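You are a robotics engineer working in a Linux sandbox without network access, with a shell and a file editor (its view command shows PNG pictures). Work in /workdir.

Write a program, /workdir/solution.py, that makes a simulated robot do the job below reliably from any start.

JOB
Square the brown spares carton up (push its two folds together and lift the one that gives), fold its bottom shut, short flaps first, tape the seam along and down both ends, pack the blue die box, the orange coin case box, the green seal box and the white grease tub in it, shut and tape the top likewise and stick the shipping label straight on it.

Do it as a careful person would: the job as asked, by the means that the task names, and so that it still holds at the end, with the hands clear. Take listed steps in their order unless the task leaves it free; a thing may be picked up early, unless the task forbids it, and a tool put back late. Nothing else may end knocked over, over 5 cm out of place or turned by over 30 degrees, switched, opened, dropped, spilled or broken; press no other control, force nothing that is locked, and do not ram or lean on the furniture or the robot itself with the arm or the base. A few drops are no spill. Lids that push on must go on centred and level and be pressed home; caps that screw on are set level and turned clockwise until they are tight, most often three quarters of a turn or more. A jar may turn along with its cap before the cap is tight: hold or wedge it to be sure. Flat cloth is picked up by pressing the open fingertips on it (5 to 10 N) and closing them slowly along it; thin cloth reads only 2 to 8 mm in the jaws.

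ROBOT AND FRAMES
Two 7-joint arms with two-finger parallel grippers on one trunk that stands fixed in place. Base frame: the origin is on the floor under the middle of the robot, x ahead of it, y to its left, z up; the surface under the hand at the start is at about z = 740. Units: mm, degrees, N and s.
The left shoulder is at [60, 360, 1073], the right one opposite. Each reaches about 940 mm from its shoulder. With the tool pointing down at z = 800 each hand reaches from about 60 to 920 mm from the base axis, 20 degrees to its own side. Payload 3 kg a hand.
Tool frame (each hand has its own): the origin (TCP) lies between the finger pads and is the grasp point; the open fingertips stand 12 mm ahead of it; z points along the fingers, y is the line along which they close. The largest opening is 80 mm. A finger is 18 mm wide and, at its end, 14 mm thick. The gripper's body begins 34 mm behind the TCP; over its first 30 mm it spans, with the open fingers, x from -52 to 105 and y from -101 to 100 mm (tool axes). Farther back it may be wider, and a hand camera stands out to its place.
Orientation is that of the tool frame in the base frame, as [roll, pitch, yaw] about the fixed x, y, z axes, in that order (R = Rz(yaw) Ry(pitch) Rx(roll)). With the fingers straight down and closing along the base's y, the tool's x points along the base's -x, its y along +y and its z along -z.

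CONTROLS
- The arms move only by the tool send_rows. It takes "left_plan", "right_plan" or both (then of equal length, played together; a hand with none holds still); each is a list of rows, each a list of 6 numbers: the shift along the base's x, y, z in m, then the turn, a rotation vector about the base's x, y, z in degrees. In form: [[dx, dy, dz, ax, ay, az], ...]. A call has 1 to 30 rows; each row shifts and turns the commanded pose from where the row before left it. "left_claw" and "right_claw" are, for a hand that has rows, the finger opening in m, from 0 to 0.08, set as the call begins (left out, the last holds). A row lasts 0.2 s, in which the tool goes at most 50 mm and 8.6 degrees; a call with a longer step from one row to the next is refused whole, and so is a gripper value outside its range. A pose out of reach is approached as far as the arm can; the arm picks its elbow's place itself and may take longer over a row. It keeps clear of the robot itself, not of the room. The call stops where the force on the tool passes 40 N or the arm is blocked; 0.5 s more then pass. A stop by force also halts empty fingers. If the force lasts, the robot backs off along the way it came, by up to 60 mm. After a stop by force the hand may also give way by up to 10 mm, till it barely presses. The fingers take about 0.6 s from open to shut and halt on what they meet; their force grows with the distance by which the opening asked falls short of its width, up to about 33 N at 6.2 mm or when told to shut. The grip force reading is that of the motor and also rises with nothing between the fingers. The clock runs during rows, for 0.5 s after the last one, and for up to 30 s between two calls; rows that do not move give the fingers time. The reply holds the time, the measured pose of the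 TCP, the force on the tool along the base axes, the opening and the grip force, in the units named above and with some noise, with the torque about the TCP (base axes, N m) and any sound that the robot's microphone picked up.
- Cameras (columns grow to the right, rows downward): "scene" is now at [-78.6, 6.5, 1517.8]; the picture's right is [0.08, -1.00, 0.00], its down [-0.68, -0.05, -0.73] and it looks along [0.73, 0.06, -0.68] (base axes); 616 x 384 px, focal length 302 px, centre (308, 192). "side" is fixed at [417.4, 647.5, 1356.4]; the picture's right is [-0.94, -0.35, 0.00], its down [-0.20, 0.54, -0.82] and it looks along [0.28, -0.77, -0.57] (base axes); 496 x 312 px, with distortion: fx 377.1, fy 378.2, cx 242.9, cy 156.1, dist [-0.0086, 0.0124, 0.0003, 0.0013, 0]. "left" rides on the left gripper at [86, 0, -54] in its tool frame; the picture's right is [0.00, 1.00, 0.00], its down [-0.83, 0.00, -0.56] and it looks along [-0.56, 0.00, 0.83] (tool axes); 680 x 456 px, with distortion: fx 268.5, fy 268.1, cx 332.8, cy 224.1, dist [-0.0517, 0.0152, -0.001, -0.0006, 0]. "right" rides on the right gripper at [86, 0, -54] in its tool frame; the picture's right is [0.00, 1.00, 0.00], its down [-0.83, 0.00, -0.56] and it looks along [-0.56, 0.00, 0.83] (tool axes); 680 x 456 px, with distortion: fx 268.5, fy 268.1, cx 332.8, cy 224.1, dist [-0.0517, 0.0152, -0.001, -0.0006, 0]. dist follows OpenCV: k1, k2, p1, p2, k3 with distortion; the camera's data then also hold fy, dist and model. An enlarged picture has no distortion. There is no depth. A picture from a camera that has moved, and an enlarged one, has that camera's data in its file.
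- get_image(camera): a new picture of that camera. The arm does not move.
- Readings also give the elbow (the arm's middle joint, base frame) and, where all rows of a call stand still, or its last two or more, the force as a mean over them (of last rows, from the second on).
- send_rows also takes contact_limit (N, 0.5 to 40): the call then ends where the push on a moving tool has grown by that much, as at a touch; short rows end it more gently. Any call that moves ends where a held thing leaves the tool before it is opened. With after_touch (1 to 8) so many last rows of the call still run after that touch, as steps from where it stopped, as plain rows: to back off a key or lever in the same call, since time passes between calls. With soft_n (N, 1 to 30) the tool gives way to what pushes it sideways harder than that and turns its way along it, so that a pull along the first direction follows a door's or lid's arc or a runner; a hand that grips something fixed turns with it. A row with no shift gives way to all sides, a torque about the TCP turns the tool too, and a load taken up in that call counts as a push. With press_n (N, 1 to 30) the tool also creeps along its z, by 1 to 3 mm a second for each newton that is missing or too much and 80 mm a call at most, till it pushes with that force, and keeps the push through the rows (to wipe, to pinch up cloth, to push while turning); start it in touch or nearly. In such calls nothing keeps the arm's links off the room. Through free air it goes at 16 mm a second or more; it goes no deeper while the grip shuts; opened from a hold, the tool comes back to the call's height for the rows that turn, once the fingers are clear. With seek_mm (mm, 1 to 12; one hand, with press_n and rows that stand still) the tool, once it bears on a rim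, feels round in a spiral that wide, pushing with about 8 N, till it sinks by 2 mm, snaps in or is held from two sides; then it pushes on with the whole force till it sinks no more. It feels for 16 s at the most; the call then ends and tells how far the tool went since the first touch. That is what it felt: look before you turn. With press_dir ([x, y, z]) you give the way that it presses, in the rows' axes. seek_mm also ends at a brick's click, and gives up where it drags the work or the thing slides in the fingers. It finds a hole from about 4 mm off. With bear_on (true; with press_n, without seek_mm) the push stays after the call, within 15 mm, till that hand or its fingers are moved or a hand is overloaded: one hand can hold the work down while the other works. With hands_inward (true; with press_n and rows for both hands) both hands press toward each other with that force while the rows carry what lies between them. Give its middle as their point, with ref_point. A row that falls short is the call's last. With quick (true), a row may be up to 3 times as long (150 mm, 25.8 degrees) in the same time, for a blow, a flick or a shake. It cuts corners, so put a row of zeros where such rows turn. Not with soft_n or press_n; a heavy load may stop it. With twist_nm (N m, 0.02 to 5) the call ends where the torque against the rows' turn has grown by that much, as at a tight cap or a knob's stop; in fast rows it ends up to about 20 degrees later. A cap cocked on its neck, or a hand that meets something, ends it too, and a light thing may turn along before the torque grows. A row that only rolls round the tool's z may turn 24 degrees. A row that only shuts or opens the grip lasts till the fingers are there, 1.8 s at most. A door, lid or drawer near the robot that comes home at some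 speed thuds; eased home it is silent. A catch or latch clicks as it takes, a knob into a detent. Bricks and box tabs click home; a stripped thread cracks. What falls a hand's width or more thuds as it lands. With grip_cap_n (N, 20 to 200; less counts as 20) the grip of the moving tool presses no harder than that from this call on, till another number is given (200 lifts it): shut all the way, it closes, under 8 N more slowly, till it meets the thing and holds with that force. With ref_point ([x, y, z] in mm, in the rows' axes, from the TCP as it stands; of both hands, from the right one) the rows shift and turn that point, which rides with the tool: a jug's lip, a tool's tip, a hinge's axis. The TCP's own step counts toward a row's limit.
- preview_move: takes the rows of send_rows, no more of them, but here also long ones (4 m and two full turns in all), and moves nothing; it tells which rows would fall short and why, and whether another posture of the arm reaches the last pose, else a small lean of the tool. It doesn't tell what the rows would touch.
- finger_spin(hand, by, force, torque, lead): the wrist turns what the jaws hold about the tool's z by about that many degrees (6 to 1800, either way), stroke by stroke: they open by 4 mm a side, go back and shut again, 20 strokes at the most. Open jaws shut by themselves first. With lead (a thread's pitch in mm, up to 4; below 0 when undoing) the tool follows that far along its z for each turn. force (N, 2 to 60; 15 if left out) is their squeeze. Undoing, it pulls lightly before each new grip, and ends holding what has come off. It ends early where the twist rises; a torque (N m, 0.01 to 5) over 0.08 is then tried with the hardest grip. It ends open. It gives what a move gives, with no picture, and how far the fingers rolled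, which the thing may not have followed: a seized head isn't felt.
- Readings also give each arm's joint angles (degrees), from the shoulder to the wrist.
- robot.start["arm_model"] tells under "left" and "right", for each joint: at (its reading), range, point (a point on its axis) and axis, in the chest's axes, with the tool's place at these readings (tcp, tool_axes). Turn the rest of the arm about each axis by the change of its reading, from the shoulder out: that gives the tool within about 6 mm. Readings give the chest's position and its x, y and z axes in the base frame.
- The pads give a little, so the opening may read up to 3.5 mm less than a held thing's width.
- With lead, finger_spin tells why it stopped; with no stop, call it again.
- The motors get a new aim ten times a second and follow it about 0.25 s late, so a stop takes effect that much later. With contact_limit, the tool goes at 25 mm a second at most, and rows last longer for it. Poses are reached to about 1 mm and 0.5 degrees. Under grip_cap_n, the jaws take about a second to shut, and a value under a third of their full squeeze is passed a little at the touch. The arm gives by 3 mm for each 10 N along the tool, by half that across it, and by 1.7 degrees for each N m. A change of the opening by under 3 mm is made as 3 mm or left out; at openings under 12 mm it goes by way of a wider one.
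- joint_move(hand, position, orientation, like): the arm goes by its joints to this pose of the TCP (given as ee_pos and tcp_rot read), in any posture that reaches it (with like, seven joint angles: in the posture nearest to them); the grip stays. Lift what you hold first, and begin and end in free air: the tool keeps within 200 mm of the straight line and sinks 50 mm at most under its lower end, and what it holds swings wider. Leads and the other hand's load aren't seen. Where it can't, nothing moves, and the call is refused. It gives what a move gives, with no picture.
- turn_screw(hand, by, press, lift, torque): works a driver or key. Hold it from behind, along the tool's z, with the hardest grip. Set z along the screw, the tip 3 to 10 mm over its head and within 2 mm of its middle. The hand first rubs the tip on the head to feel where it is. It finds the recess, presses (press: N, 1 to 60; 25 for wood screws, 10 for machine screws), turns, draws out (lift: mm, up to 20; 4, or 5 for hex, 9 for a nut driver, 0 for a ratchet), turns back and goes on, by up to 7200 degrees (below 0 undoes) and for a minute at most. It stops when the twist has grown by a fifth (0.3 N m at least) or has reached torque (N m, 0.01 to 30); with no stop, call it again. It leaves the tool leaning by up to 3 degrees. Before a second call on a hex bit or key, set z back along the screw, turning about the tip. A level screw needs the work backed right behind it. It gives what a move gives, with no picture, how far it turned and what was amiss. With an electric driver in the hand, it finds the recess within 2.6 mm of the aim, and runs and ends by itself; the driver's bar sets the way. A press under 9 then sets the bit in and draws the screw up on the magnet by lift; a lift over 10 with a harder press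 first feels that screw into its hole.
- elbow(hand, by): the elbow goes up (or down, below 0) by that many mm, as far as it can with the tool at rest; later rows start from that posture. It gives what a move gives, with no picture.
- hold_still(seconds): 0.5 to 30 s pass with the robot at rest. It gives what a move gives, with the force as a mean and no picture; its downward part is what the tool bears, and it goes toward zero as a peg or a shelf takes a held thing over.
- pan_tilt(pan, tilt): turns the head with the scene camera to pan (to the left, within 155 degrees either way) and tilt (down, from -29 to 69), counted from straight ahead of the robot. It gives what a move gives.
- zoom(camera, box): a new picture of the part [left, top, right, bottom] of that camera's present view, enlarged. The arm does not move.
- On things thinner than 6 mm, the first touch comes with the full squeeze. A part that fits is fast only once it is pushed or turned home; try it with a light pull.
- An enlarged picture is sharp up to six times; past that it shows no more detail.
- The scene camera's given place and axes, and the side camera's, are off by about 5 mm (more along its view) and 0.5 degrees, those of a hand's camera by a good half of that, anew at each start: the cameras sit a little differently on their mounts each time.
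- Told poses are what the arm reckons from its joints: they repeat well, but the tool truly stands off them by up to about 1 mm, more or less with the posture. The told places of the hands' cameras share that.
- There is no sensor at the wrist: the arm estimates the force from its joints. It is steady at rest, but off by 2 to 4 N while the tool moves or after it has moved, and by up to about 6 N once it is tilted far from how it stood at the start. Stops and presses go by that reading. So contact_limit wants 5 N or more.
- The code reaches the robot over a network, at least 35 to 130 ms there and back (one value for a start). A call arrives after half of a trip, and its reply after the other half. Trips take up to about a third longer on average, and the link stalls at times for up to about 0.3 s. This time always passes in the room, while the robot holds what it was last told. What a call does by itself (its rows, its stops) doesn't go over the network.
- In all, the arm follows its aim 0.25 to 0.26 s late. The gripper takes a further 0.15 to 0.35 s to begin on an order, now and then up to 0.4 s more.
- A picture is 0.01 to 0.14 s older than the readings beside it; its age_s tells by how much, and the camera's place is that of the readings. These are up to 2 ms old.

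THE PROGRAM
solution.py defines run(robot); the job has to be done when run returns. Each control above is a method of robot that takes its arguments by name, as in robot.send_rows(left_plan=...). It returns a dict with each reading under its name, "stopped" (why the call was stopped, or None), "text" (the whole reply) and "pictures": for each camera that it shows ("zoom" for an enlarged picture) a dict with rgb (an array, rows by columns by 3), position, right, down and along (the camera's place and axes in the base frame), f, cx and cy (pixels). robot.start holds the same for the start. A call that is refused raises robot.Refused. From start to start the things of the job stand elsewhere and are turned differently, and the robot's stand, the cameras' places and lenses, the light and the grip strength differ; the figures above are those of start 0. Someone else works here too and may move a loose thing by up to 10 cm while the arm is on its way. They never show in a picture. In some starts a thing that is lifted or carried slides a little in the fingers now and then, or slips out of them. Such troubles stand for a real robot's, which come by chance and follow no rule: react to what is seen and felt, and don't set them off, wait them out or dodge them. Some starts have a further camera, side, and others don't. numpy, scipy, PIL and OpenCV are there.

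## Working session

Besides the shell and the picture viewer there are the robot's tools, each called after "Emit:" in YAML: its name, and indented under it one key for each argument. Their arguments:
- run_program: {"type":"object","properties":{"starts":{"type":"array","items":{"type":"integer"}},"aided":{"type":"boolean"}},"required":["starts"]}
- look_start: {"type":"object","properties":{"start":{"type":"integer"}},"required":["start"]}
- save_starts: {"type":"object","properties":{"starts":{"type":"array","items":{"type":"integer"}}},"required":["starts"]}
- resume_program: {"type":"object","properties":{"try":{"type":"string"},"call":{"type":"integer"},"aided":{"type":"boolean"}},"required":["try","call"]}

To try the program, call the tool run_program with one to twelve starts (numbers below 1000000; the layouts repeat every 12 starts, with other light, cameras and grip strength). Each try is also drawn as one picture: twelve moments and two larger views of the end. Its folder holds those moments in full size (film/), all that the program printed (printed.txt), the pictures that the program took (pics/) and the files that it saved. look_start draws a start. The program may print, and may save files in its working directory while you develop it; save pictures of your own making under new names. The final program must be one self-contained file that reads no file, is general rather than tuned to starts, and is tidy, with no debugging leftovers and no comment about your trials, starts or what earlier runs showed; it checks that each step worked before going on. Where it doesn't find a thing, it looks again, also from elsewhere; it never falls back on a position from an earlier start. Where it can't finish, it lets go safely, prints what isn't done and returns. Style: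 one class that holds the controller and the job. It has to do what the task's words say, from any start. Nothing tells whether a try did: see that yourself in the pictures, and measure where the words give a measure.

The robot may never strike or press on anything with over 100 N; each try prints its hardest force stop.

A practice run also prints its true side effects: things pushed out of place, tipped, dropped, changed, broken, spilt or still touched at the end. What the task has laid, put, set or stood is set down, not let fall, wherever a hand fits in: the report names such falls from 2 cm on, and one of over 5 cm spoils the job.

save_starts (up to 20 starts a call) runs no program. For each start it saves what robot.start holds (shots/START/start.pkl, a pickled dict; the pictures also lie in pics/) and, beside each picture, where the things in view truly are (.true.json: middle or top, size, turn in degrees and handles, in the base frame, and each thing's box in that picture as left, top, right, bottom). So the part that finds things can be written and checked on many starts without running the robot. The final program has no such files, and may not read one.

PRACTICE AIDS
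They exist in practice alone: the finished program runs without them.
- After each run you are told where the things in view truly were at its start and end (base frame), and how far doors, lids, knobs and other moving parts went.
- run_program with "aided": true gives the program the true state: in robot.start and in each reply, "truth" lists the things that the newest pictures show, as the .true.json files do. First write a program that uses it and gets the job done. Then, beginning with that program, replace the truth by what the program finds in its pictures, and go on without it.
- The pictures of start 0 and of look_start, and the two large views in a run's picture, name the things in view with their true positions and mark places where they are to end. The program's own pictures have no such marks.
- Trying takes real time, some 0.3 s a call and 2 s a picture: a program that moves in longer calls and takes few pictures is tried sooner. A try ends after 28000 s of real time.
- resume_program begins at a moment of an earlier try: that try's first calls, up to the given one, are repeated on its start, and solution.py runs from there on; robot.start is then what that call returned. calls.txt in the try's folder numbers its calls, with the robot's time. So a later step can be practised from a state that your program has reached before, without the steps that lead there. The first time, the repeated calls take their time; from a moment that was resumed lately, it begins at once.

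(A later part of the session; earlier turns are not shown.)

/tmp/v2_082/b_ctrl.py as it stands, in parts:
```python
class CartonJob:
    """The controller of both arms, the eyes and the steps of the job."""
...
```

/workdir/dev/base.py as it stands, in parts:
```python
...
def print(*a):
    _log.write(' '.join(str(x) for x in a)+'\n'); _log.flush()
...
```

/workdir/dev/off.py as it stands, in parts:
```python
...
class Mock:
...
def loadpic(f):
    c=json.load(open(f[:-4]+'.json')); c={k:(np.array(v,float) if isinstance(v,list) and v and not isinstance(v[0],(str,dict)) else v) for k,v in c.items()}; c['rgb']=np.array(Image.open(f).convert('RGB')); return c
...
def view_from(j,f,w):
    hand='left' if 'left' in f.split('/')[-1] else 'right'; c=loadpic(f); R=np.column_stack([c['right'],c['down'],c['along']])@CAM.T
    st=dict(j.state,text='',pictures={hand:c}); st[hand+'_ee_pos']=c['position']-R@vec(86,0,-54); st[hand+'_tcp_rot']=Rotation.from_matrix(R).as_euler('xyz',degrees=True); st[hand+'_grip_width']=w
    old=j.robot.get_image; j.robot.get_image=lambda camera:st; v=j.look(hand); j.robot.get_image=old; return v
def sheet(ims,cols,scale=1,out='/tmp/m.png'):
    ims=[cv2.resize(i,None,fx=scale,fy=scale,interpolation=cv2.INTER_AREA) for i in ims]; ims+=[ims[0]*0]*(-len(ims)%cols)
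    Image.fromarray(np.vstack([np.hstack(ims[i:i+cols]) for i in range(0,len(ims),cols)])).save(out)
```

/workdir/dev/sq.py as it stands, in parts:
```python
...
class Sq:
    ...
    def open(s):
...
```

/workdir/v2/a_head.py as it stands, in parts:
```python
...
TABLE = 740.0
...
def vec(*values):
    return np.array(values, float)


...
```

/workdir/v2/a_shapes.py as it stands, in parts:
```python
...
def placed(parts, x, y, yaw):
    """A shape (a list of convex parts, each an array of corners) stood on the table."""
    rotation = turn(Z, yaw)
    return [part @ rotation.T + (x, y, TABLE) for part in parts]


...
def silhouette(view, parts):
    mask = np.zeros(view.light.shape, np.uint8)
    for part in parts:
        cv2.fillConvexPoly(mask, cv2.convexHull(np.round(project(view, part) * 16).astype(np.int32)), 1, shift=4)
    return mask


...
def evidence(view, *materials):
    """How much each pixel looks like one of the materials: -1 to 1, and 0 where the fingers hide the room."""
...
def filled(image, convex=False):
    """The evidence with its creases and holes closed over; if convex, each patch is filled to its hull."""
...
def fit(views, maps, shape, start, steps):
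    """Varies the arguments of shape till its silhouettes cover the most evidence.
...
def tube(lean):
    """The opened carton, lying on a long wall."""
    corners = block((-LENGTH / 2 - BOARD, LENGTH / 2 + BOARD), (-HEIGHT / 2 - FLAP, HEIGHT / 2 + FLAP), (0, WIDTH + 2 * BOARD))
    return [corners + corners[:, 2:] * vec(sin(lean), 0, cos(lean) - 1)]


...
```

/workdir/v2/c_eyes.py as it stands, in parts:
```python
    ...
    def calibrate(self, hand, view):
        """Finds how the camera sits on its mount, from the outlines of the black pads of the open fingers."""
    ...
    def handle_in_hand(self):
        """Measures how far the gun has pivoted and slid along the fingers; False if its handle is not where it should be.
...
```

View /tmp/m.png

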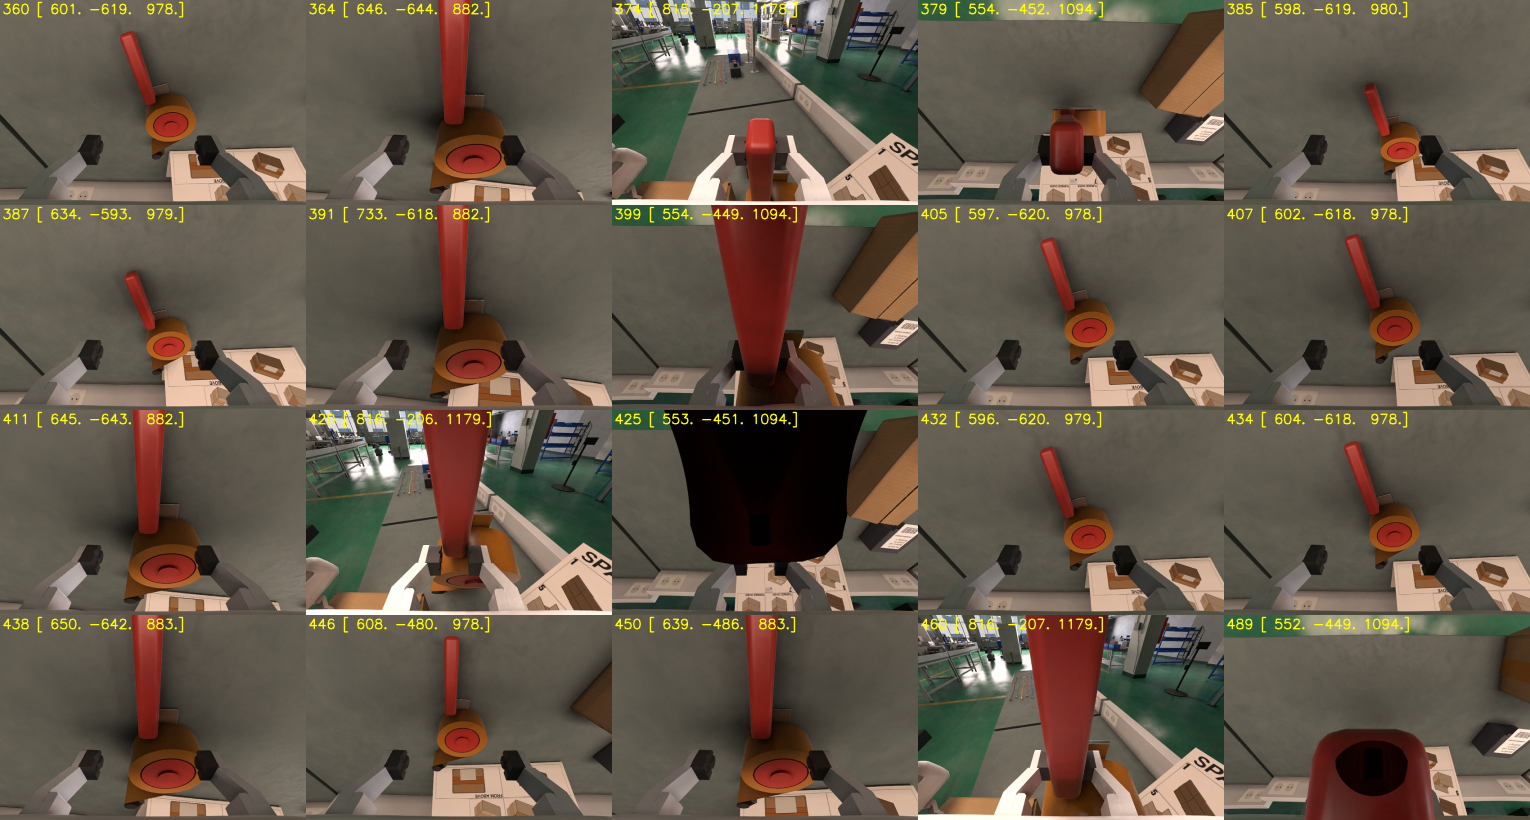

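```bash
cd /workdir; rm -f /tmp/m.png; python3 - <<'E'
exec(open('/workdir/dev/off.py').read())
ims=[]
for f in ('07_777s','08_914s','09_1068s','10_1314s'):
    im=np.array(Image.open(f'/workdir/runs/088_start70/film/{f}.png').convert('RGB')); print(im.shape)
    ims.append(cv2.resize(im[90:310,170:470],None,fx=2.3,fy=2.3,interpolation=cv2.INTER_CUBIC))
sheet(ims,2,1)
E
awk '$2>355 && $2<450' runs/088_start70/calls.txt | awk '{printf "%s:%s%s ", $1,$2,($4=="send_rows"?"":"("substr($4,1,3)")")}'
```

```text
(400, 640, 3)
(400, 640, 3)
(400, 640, 3)
(400, 640, 3)
160:356.6 161:358.4 162:360.0 163:361.8 164:366.1 165:367.7 166:369.7 167:369.7(get) 168:372.3 169:374.9 170:377.7 171:380.8 172:383.2 173:384.2 174:386.1 175:387.5 176:388.7 177:393.4 178:397.6 179:400.6 180:405.3 181:409.9 182:416.2 183:418.6 184:421.6 185:423.4 186:426.7 187:428.3 188:432.7 189:432.7(get) 190:434.9 191:438.6 192:440.8 193:442.0 194:443.5 195:443.6(get) 196:447.8 
```

View /tmp/m.png

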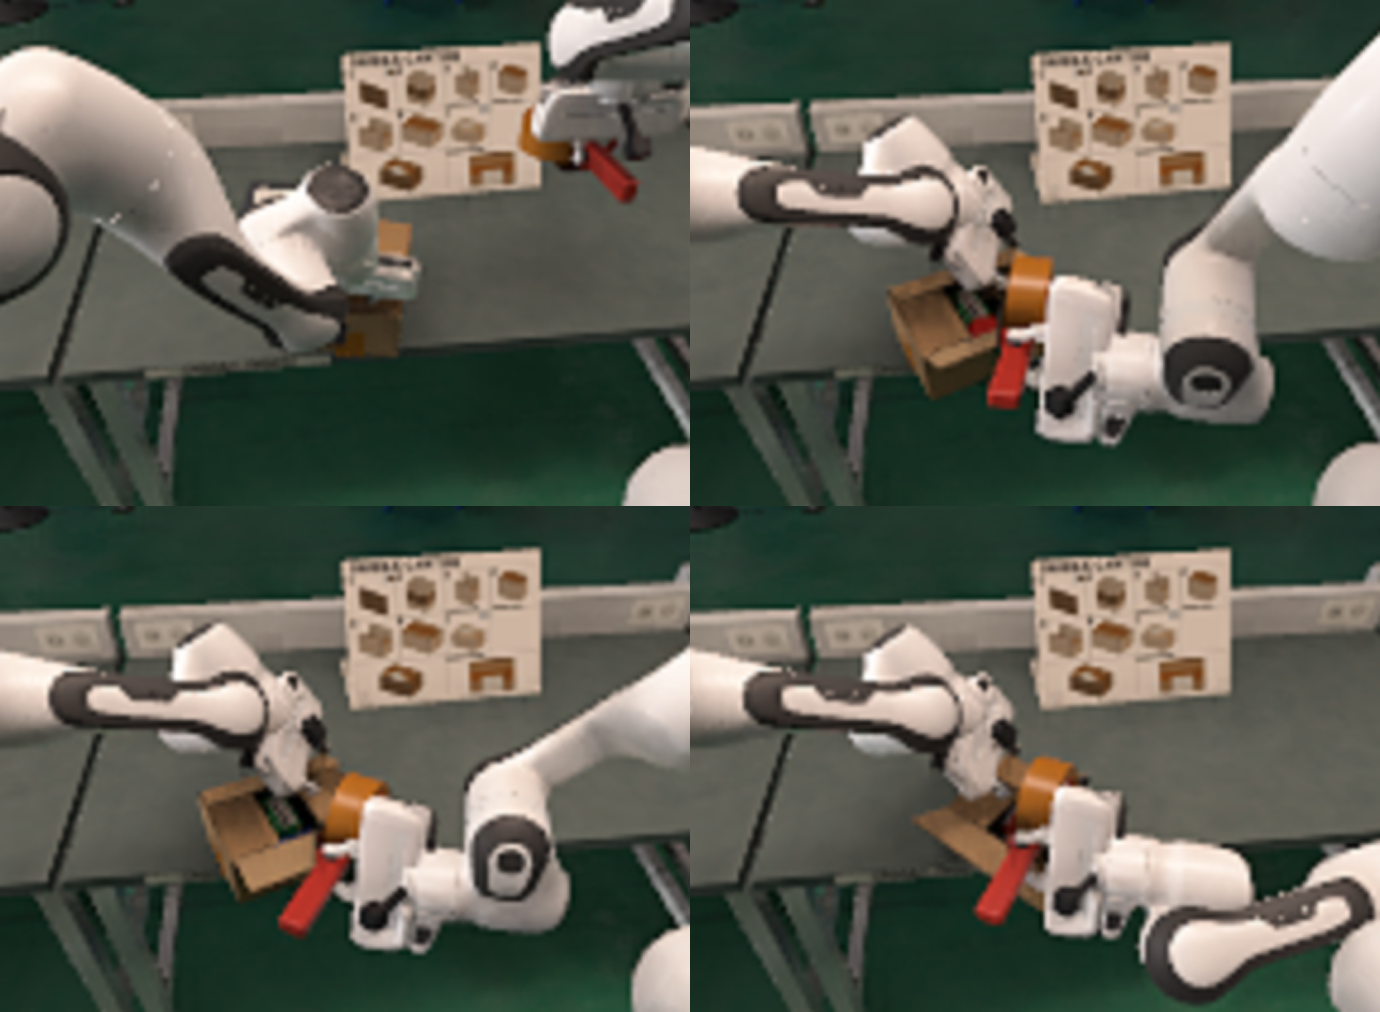

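```bash
cd /workdir; rm -f /tmp/m.png; python3 - <<'E'
exec(open('/workdir/dev/off.py').read())
ims=[]
j=CartonJob(Mock(0)); v=view_from(j,'/workdir/runs/088_start70/pics/003_right.png',80); print(j.calibrate('right',v))
for n in (201,374,420,460,531,585):
    f=f'/workdir/runs/088_start70/pics/{n}_right.png'
    v=view_from(j,f,22); j.look=lambda h:v
    r=j.handle_in_hand(); del j.look
    im=np.array(Image.open(f).convert('RGB')); t=f"{n} {r} droop {j.gun_droop:.1f} shift {j.gun_shift[2]:.1f}"; print(t)
    cv2.putText(im,t,(5,30),0,.8,(255,255,0),2); ims.append(im)
sheet(ims,3,0.72)
E
```

```text
[ 0.7  0.6 -0.7]
201 True droop -0.2 shift 3.3
374 True droop 3.4 shift -8.2
420 False droop 15.0 shift 0.0
460 True droop 1.9 shift 1.6
531 True droop -0.2 shift 1.4
585 True droop 3.6 shift 0.5
```

View /tmp/m.png

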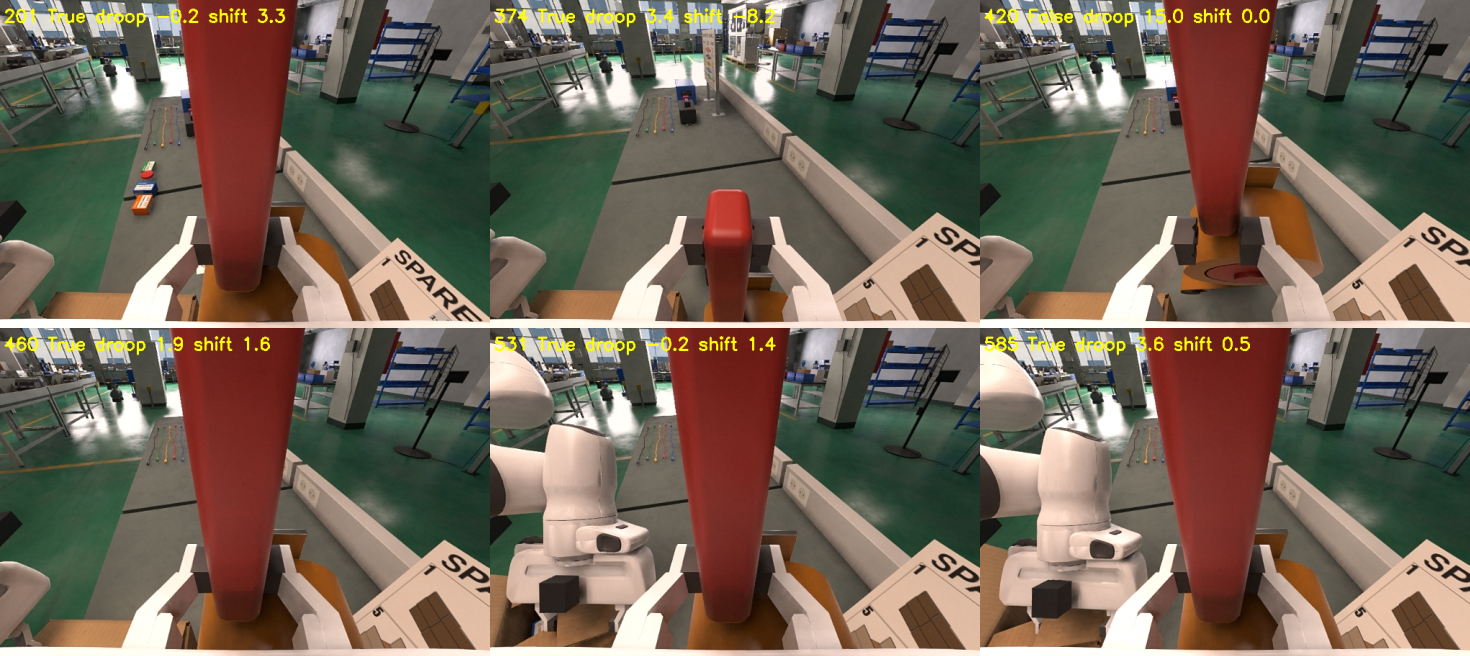

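```bash
cd /workdir; dev/lg 087_start58 9 all | cut -c1-130 | head -48; grep -h "hold_seam l" runs/087_*/log.txt | grep F | cut -d' ' -f4- | head -30 | tr '\n' ';'
```

```text
== 9 tape the top @308 716s
#309 720s swing r[ 687 -619  925] w80 
  gun [ 725.8 -618.3] 17.6 g0.93
#311 721s rise r[ 687 -618  941] w80 
#312 723s swing r[ 727 -619  940] w80 
#313 724s swing r[ 727 -618  830] w80 
  gun [ 722.8 -619.5] 17.2 g0.91 err [-5.7 -0.4] 0.2
#315 726s swing r[ 725 -620  815] w52 
#316 729s grip_gun r[ 725 -619  769] w52 
#317 730s grip_gun r[ 725 -620  770] w22 
#318 732s take_gun r[ 725 -619  799] F[-1 -1 -5] w22 
#319 734s swing r[ 736 -481  809] F[-2 -1 -4] w22 
#320 738s lay_tape r[ 748 -469 1018] w22 
#321 739s lay_tape r[ 756 -335 1080] w22 
#322 741s roll r[ 821 -156 1094] w22 
  in hand 0.2 [0.  0.  1.4] true 0.3 [-4.1  0.1  0.1]
#324 744s roll r[ 810 -154  973] w22 
#325 747s roll r[ 791 -150  974] e[ 2.5 -1.9  0.5] F[ 5 -1 -1] w22 rip
#326 749s roll r[ 789 -149 1013] e[ 2.8 -1.7 -0. ] F[ 5 -1 -4] w22 snap, rip, rip
  listen far end 2 True
#327 753s roll r[ 782 -145 1047] w22 
#328 755s roll r[ 781 -145 1038] w22 rip
#329 756s touch_down l[554 -83 859] e[-0.6 -0.7  4.6] F[-2  3  8] w50 
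#330 758s roll r[ 775 -145 1038] w22 
#331 759s roll r[ 775 -145 1038] e[ 0.  -0.5  2.5] F[0 0 7] w22 
#332 760s roll r[ 775 -144 1038] e[ 0.1 -0.4  3.2] F[ 0 -1  9] w22 
#333 765s roll r[ 668 -116 1038] e[-0.8 -1.   2.8] F[ 1  0 10] w22 rip, rip, rip
  listen far half 3 True
#334 769s hold_beside_ l[588 100 903] w50 
#335 772s hold_beside_ l[634 -38 860] e[ 0.1 -0.8  7.6] F[ 0  2 16] w80 
#337 782s roll r[430 -50 995] F[0 0 5] w22 rip, rip, riprip, rip
  listen near half 5 True
#338 788s roll r[374 -36 948] e[-1.4 -2.1 -0.6] w22 
#339 791s roll r[387 -38 945] e[-4.5  0.1 -1.3] F[-12   2  -1] w22 rip
#340 794s roll r[389 -39 903] e[-4.9 -0.4 -1.4] F[-10   3   0] w22 rip, snap, rip
  listen near end 2 True
   q right [-40  31  59 155 120  63 -69]
#341 795s roll r[378 -37 909] e[-0.4 -2.1 -0.8] w22 
#342 799s roll r[408 -45 996] w22 snap
#343 800s roll r[ 422  -49 1085] e[-0.8 -2.2 -0.8] w22 
#344 805s level_gun r[ 640 -452 1039] F[ 0  0 -5] w22 
  in hand 0.4 [-2.4  0.   2. ] true 0.1 [-4.1 -0.5  0.8]
#346 808s lay_gun r[ 724 -622  826] e[ 0.3 -2.1 -0.3] F[-1  0 -4] w22 
#347 812s lower r[ 725 -622  770] w22 
#348 815s release r[ 725 -622  769] w52 
#349 816s lay_gun r[ 724 -620  824] w52 
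#350 818s swing r[ 684 -620  924] w80 
  gun [ 727.  -620.9] 17.7 g0.93
l[569 -92 934] e[0.9 0.1 5.6] F[-1  1 10] w50 ;l[560 -80 859] e[1.4 2.6 4.6] F[-1  6 10] w50 ;l[565 -90 934] e[ 0.  -1.2  5.5] F[1 2 7] w50 ;l[554 -80 860] e[-0.7  1.8  5.5] F[3 6 8] w50 ;l[566 -91 933] e[-0.7 -0.3  4.9] F[-1  0  9] w50 ;l[549 -88 859] e[-0.7  0.   4.7] F[ 0  4 10] w50 ;l[565 -91 934] e[ 0.2 -0.5  5.4] F[ 0  3 10] w50 ;l[552 -85 860] e[0.3 0.2 5.7] F[0 5 8] w50 ;l[608 -90 934] e[-0.7 -2.1  5.8] F[-4  3  9] w50 ;l[597 -88 859] e[1.  1.  4.9] F[0 4 8] w50 ;l[561 -87 933] e[1.1 0.2 4.8] F[-1  5  8] w50 ;l[551 -82 859] e[0.8 0.8 5. ] F[-2  5  8] w50 ;l[578 -44 977] F[ 0 -1  5] w50 ;l[566 -90 933] e[-0.  -1.   4.8] F[ 1  3 11] w50 ;l[550 -87 859] e[0.1 0.1 5.1] F[ 0  6 10] w50 ;l[567 -92 934] e[ 0.6 -1.1  5.7] F[0 1 9] w50 ;l[557 -82 860] e[0.3 1.  5.3] F[-1  6 10] w50 ;l[564 -90 933] e[0.4 0.1 4.5] F[-2  4 12] w50 ;l[557 -82 859] e[2.1 0.1 4.6] F[ 1  7 14] w50 ;l[577 -48 978] e[-0.6 -3.6  1.7] F[-1 -4  5] w50 ;l[566 -93 935] e[-0.2 -2.5  6.5] F[ 2  3 12] w50 ;l[554 -87 860] e[-0.8  1.4  6.2] F[ 2  5 15] w50 ;l[560 -90 934] e[-0.  -0.7  6. ] F[ 0  1 11] w50 ;l[552 -81 860] e[2.  2.4 5.2] F[ 2  3 11] w50 ;l[559 -92 933] e[-0.  -2.1  4.3] F[ 2  3 10] w50 ;l[548 -85 858] e[1.1 0.1 4. ] F[-1  5  6] w50 ;
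```

```bash
cd /workdir; grep -l "SLIP\|left the tool" runs/0[5-8]*/log.txt | wc -l; for f in runs/0[678]*_start*/log.txt; do awk -v f=$f '/^== 5|^== 9/{n=0; s=1} /^== 6|^== 10/{s=0} s&&/  gun /{n++} s&&/touch_down l/{ if(n>2) print f, n, $0}' $f; done | cut -c1-150 | head -40
```

```text
27
runs/069_start24/log.txt 12 #387 804s touch_down l[549 -88 863] w50 
runs/069_start27/log.txt 4 #314 711s touch_down l[552 -84 861] e[ 0.1 -1.3  2.1] F[-1  4  6] w50 
runs/069_start32/log.txt 4 #326 716s touch_down l[553 -82 860] F[1 0 5] w50 
runs/069_start33/log.txt 4 #157 326s touch_down l[562 -91 935] e[ 0.7 -0.4  2. ] F[-3 -2  5] w50 
runs/072_start39/log.txt 6 #157 318s touch_down l[571 -90 937] F[0 1 6] w50 
runs/072_start42/log.txt 4 #221 413s touch_down l[559 -90 935] e[ 0.6 -0.7  2.1] F[-1  0  5] w50 
runs/083_start45/log.txt 5 #349 790s touch_down l[552 -93 859] e[ 0.4 -0.5  5.1] F[-1  3 10] w50 
runs/083_start45/log.txt 8 #408 930s touch_down l[553 -95 860] e[ 0.1 -0.9  5.2] F[0 1 8] w50 
runs/083_start45/log.txt 11 #467 1070s touch_down l[553 -95 859] e[-0.4 -0.5  5.1] F[-2 -1 11] w50 
runs/083_start46/log.txt 5 #231 544s touch_down l[569 -90 934] e[ 0.5 -0.6  5.5] F[-2  3 11] w50 
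runs/083_start47/log.txt 15 #444 934s touch_down l[547 -89 859] e[ 1.1 -0.6  4.7] F[ 0  3 10] w50 
runs/083_start48/log.txt 4 #301 664s touch_down l[550 -85 861] F[-3  0  6] w50 
runs/083_start51/log.txt 4 #159 327s touch_down l[557 -90 934] F[-2  0  5] w50 
runs/083_start55/log.txt 5 #192 430s touch_down l[646 -44 935] w80 
runs/083_start55/log.txt 8 #239 544s touch_down l[646 -44 935] w80 
runs/083_start55/log.txt 11 #286 656s touch_down l[648 -43 934] w80 
runs/083_start56/log.txt 4 #335 748s touch_down l[552 -86 860] w50 
runs/086_start55/log.txt 5 #206 460s touch_down l[570 -83 933] e[ 0.6 -0.3  5.1] F[2 2 9] w50 
runs/086_start55/log.txt 8 #271 616s touch_down l[571 -84 933] e[-0.6 -1.   5.1] F[-2  0 10] w50 
runs/086_start55/log.txt 11 #336 774s touch_down l[574 -84 933] e[ 0.3 -0.7  5.1] F[-2  2  9] w50 
```

```bash
cd /workdir; python3 - <<'E'
import glob,re
n=0
for f in sorted(glob.glob('/workdir/runs/0[678]*_start*/log.txt')):
    L=open(f).read().split('\n')
    for i,l in enumerate(L):
        if l.startswith('  in hand') and 'true' in l and ' roll ' in L[i-1]:
            v=[float(x) for x in re.findall(r'-?\d+\.\d*',l)]; n+=1
            if abs(v[5]+4)>5 or abs(v[7])>6 or abs(v[4])>8: print(f[14:-8],L[i-1].split()[0],l)
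print(n)
E
for b in 069 072 083; do dev/sm $b | grep -o "[0-9]*:\(carton\|flat\|label\)>[0-9]*" | tr '\n' ' '; done
```

```text
069_start25 #162   in hand 10.3 [ 0.   0.  -2.2] true 10.0 [-4.5  0.4  0.5]
069_start26 #129   in hand 9.2 [0.  0.  1.3] true 8.8 [-3.5 -0.1  2.3]
069_start26 #362   in hand 14.7 [ 0.   0.  -0.1] true 14.5 [-5.  -0.   2.1]
069_start26 #384   in hand 14.3 [ 0.  0. -2.] true 14.2 [-3.6 -0.5  1. ]
069_start26 #408   in hand 18.0 [0. 0. 0.] true 16.5 [-4.5 -0.3 -0. ]
069_start26 #430   in hand 18.0 [0. 0. 0.] true 17.4 [-5.4 -0.1  2.1]
069_start26 #452   in hand 18.0 [0. 0. 0.] true 17.9 [-5.3  0.1  0.7]
069_start27 #127   in hand 10.4 [ 0.   0.  -0.2] true 10.8 [-5.1 -0.   2.1]
069_start29 #128   in hand 18.0 [0. 0. 0.] true 17.9 [-6.   0.9  2.4]
069_start29 #151   in hand 13.4 [ 0.   0.  -1.4] true 13.5 [-5.9  1.2  0.9]
069_start29 #174   in hand 18.0 [0. 0. 0.] true 18.1 [-5.2  1.   1.2]
069_start29 #197   in hand 18.0 [0. 0. 0.] true 18.6 [-5.7  1.4  0.6]
069_start29 #219   in hand 18.0 [0. 0. 0.] true 18.5 [-5.1  1.1  0.9]
069_start31 #167   in hand 18.0 [0. 0. 0.] true 19.0 [-3.6 -0.3  2.1]
069_start31 #189   in hand 18.0 [0. 0. 0.] true 18.7 [-3.7  0.8  1.3]
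069_start31 #211   in hand 18.0 [0. 0. 0.] true 18.7 [-3.4  0.2  2.2]
069_start31 #233   in hand 18.0 [0. 0. 0.] true 18.1 [-5.2  0.5  1.4]
069_start31 #255   in hand 18.0 [0. 0. 0.] true 19.1 [-3.9  0.4  2.3]
070_start29 #128   in hand 17.8 [0.  0.  1.5] true 18.3 [-5.8  1.3  1.2]
072_start25 #302   in hand 12.6 [ 0.   0.  -1.9] true 13.0 [-4.4  0.1  0.9]
072_start26 #128   in hand 14.2 [0.  0.  1.5] true 14.0 [-2.6  0.4  2.3]
072_start26 #279   in hand 18.2 [0.  0.  1.5] true 18.5 [-5.6  0.8  2.5]
072_start31 #129   in hand 18.2 [0.  0.  1.5] true 18.8 [-4.   0.8  1.4]
072_start31 #280   in hand 18.2 [0.  0.  1.5] true 18.9 [-4.4  0.4  1.3]
072_start40 #199   in hand 18.2 [0.  0.  1.5] true 18.3 [-6.2 -0.4  3.2]
072_start40 #351   in hand 8.8 [ 0.   0.  -0.5] true 9.5 [-5.5 -0.6  2. ]
083_start46 #164   in hand 17.7 [0.  0.  1.5] true 18.8 [-5.   0.1  3.4]
083_start46 #224   in hand 17.9 [0.  0.  1.5] true 18.8 [-4.3  0.2  2.3]
083_start46 #376   in hand 13.4 [0.  0.  1.5] true 14.3 [-2.7 -0.   1.9]
083_start55 #131   in hand 18.2 [0.  0.  1.5] true 18.7 [-2.1 -0.4  2.2]
083_start55 #185   in hand 18.2 [0.  0.  1.5] true 18.1 [-4.8 -0.6  1.6]
083_start55 #232   in hand 18.2 [0.  0.  1.5] true 18.3 [-3.8 -0.8  2.1]
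083_start55 #279   in hand 18.2 [0.  0.  1.5] true 18.6 [-3.   0.2  2.1]
083_start55 #438   in hand 18.2 [0.  0.  1.5] true 19.2 [-4.   0.1  3.9]
084_start55 #131   in hand 18.2 [0.  0.  1.5] true 18.3 [-3.3 -0.6  2.1]
086_start55 #133   in hand 18.2 [0.  0.  1.5] true 18.1 [-2.6 -0.4  2.4]
086_start55 #199   in hand 18.2 [0.  0.  1.5] true 19.3 [-2.8 -0.7  4. ]
086_start55 #264   in hand 18.2 [0.  0.  1.5] true 19.0 [-3.1  0.   2.7]
086_start55 #329   in hand 18.2 [0.  0.  1.5] true 19.4 [-4.6 -0.2  4.9]
113
7:carton>26 
```

```bash
cd /workdir; rm -f /tmp/m.png; python3 - <<'E'
exec(open('/workdir/dev/off.py').read())
ims=[]
for f in ('69/pics/104_left','69/pics/105_right','69/pics/107_right','75/pics/064_left','75/pics/069_left','75/pics/082_left'):
    f=f'/workdir/runs/088_start{f}.png'; im=np.array(Image.open(f).convert('RGB')); c=loadpic(f)
    cv2.putText(im,f"{f[-20:]} {c['position'].round()}",(5,30),0,.8,(255,255,0),2); ims.append(im)
sheet(ims,3,0.72)
E
```

```text
(no output)
```

View /tmp/m.png

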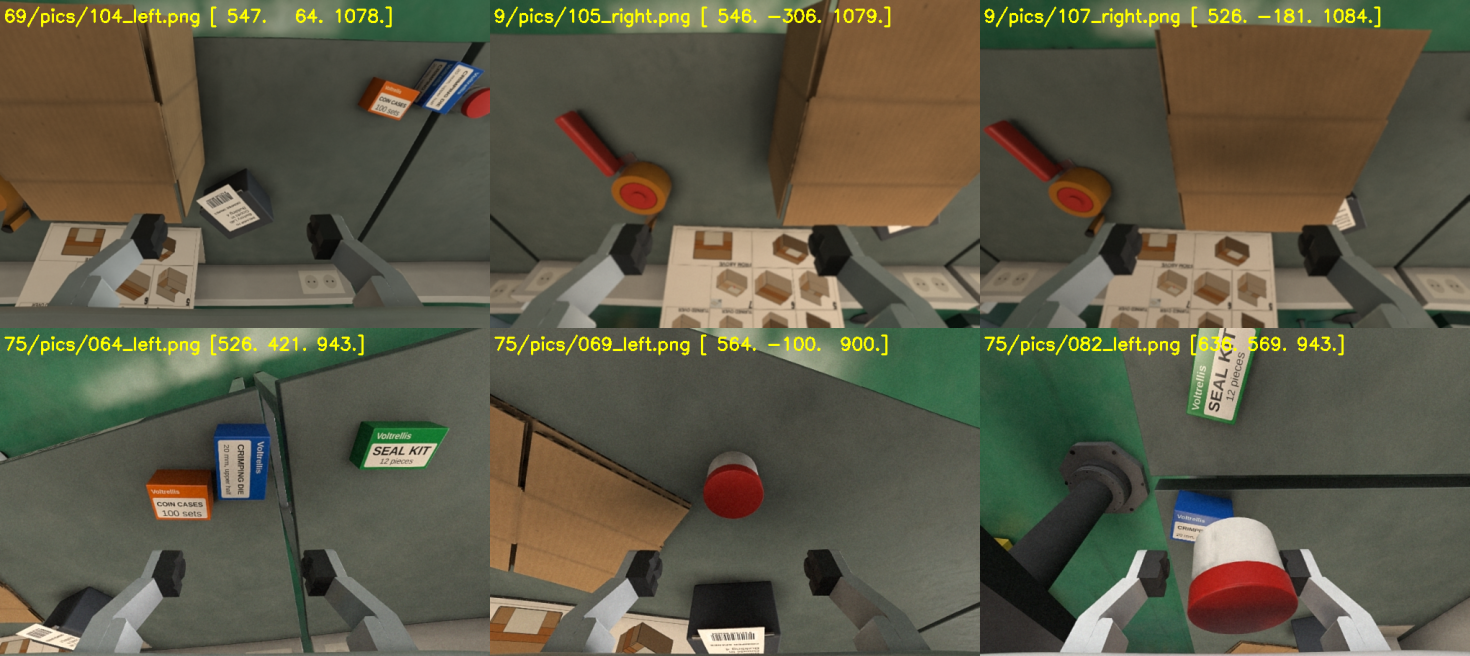

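```bash
cd /workdir; rm -f /tmp/m.png; python3 - <<'E'
exec(open('/workdir/dev/off.py').read())
j=CartonJob(Mock(0)); P='/workdir/runs/088_start69/pics/'
for h,f in (('left','002_left'),('right','003_right')):
    for _ in range(2): v=view_from(j,P+f+'.png',80)
    print(j.calibrate(h,v))
j.mid=vec(640,-120,TABLE); j.yaw=-90
vs=[view_from(j,P+f+'.png',80) for f in ('104_left','105_right')]
maps=[filled(evidence(view,'card','tape'))*view.open for view in vs]
val,g=fit(vs,maps,lambda x,y,yaw,*m:placed(tube(*m),x,y,yaw),(640,-120,-90,0),(12,12,5,8)); print(val,g)
ims=[]
for v,m in zip(vs,maps):
    im=np.dstack([((m+1)*127).astype(np.uint8)]*3).copy()
    cs,_=cv2.findContours(silhouette(v,placed(tube(val[3]),*val[:3])),cv2.RETR_LIST,cv2.CHAIN_APPROX_NONE); cv2.drawContours(im,cs,-1,(255,0,0),1); ims.append(im)
ims.append(np.array(Image.open('/workdir/runs/088_start75/pics/085_left.png').convert('RGB')))
ims.append(np.array(Image.open('/workdir/runs/088_start75/pics/082_left.png').convert('RGB')))
sheet(ims,2,1)
E
grep -h -A1 "open_flat\|^#.*home" runs/08[37]*/log.txt | grep -o "\[[-0-9. ]*\] grade 0\.[0-9]*" | awk '{print NF, $NF}' | sort | uniq -c | tr '\n' ';'
```

```text
[ 1.5  0.2 -7.4]
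[-0.3 -0.6  7.5]
[ 652.1 -117.4  -89.     3.7] 0.82390237
      2 3 0.82;      4 3 0.86;      2 3 0.87;      3 3 0.88;      8 3 0.89;     10 3 0.90;     15 3 0.91;     21 3 0.92;     16 3 0.93;      8 3 0.94;      4 3 0.95;      3 3 0.96;      3 5 0.84;      5 5 0.85;      1 5 0.87;      2 5 0.88;      1 5 0.89;      3 5 0.90;      8 5 0.91;     20 5 0.92;     18 5 0.93;     16 5 0.94;     34 5 0.95;     17 5 0.96;     14 5 0.97;      9 5 0.98;      1 5 0.99;      3 6 0.85;      1 6 0.86;      2 6 0.89;      3 6 0.91;      2 6 0.93;      7 6 0.94;      8 6 0.95;      2 6 0.98;
```

View /tmp/m.png

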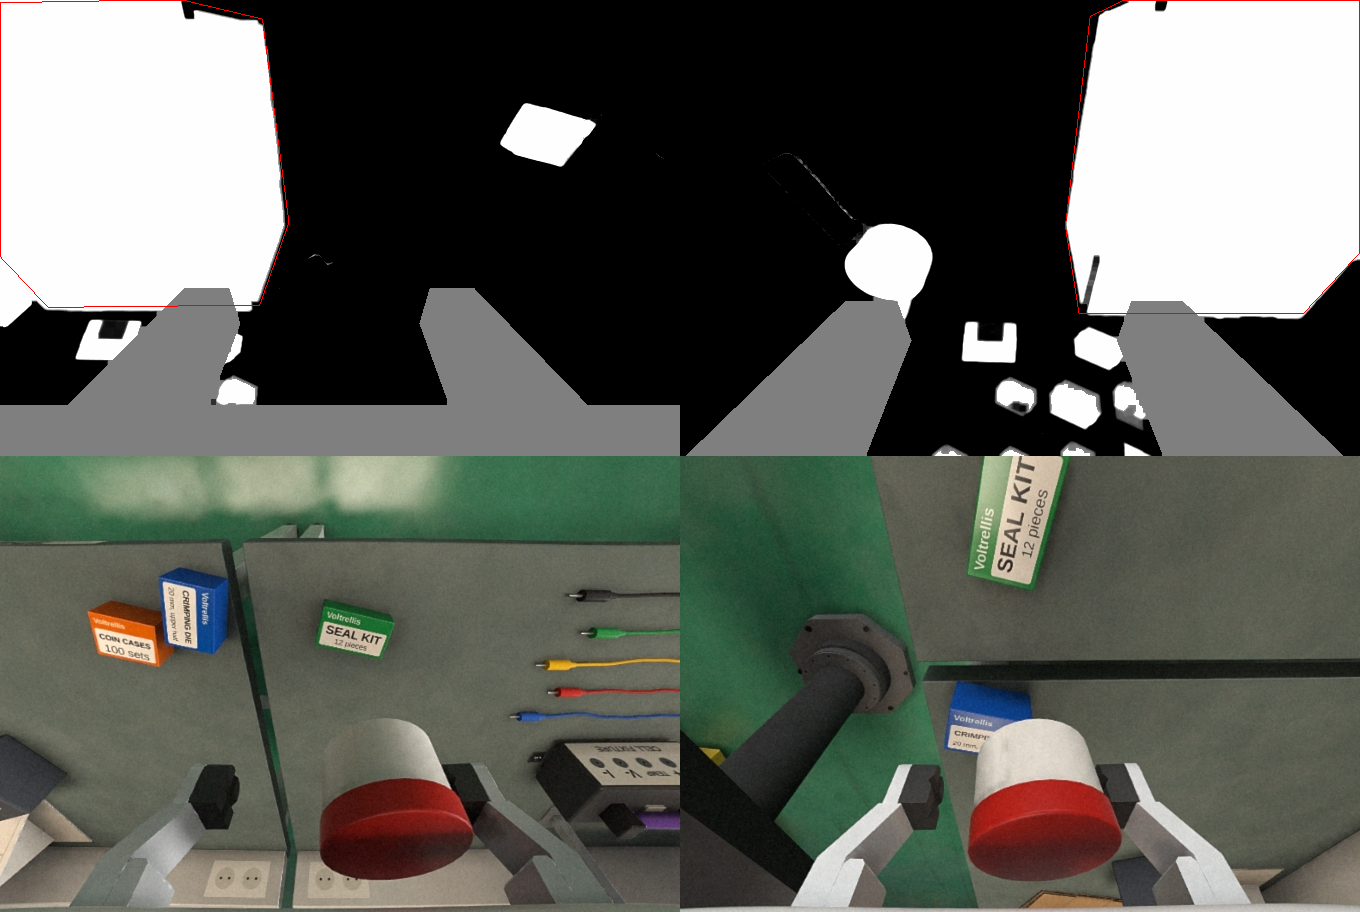

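```bash
cd /workdir; ls; ls v2; wc -l v2/*.py; cat v2/final; cat v2/go
```

```text
dev
pics
runs
shots
solution.py
start0
v2
a_head.py
a_shapes.py
b_ctrl.py
c_eyes.py
d_carton.py
e_tape.py
f_goods.py
final
g_label.py
go
mk
rect.py
truth.py
x1.py
x10.py
x11.py
x12.py
x13.py
x14.py
x15.py
x16.py
x2.py
x3.py
x4.py
x5.py
x6.py
x7.py
x8.py
x9.py
xx.py
    97 v2/a_head.py
   183 v2/a_shapes.py
   166 v2/b_ctrl.py
   199 v2/c_eyes.py
   219 v2/d_carton.py
   283 v2/e_tape.py
   348 v2/f_goods.py
   225 v2/g_label.py
    13 v2/rect.py
   103 v2/truth.py
    10 v2/x1.py
    13 v2/x10.py
    25 v2/x11.py
    18 v2/x12.py
     8 v2/x13.py
    13 v2/x14.py
    21 v2/x15.py
    11 v2/x16.py
    31 v2/x2.py
    19 v2/x3.py
    31 v2/x4.py
    10 v2/x5.py
    12 v2/x6.py
    19 v2/x7.py
     3 v2/x8.py
    19 v2/x9.py
     2 v2/xx.py
  2101 total
#!/bin/sh
cd /workdir/v2; { cat a_*.py b_*.py c_*.py d_*.py e_*.py f_*.py g_*.py | grep -v '^ *self\.last = '; printf '\n\ndef run(robot):\n    CartonJob(robot).work()\n'; } > ../solution.py
python3 -m pyflakes ../solution.py 2>/dev/null; python3 -c "import ast;ast.parse(open('../solution.py').read())"; wc ../solution.py
#!/usr/bin/env python3
# go [first last [rundir]] [q]
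import sys,glob,base64,pickle,subprocess
a=sys.argv[1:]; loud='q' not in a; a=[x for x in a if x!='q']; first,last=(int(a[0]),int(a[1])) if a else (0,99); st=None
if first:
    f=glob.glob(f'/workdir/runs/{a[2]}*/**/cp{first}.pkl',recursive=True)[0]; b=open(f,'rb').read(); st=base64.b64encode(b).decode(); print(f,'call',pickle.loads(b)['n'])
open('/workdir/v2/xx.py','w').write(f'def run(robot):\n    work(robot,{first},{last},{st!r},{loud})\n')
subprocess.run(['/workdir/v2/mk','xx.py'])
```

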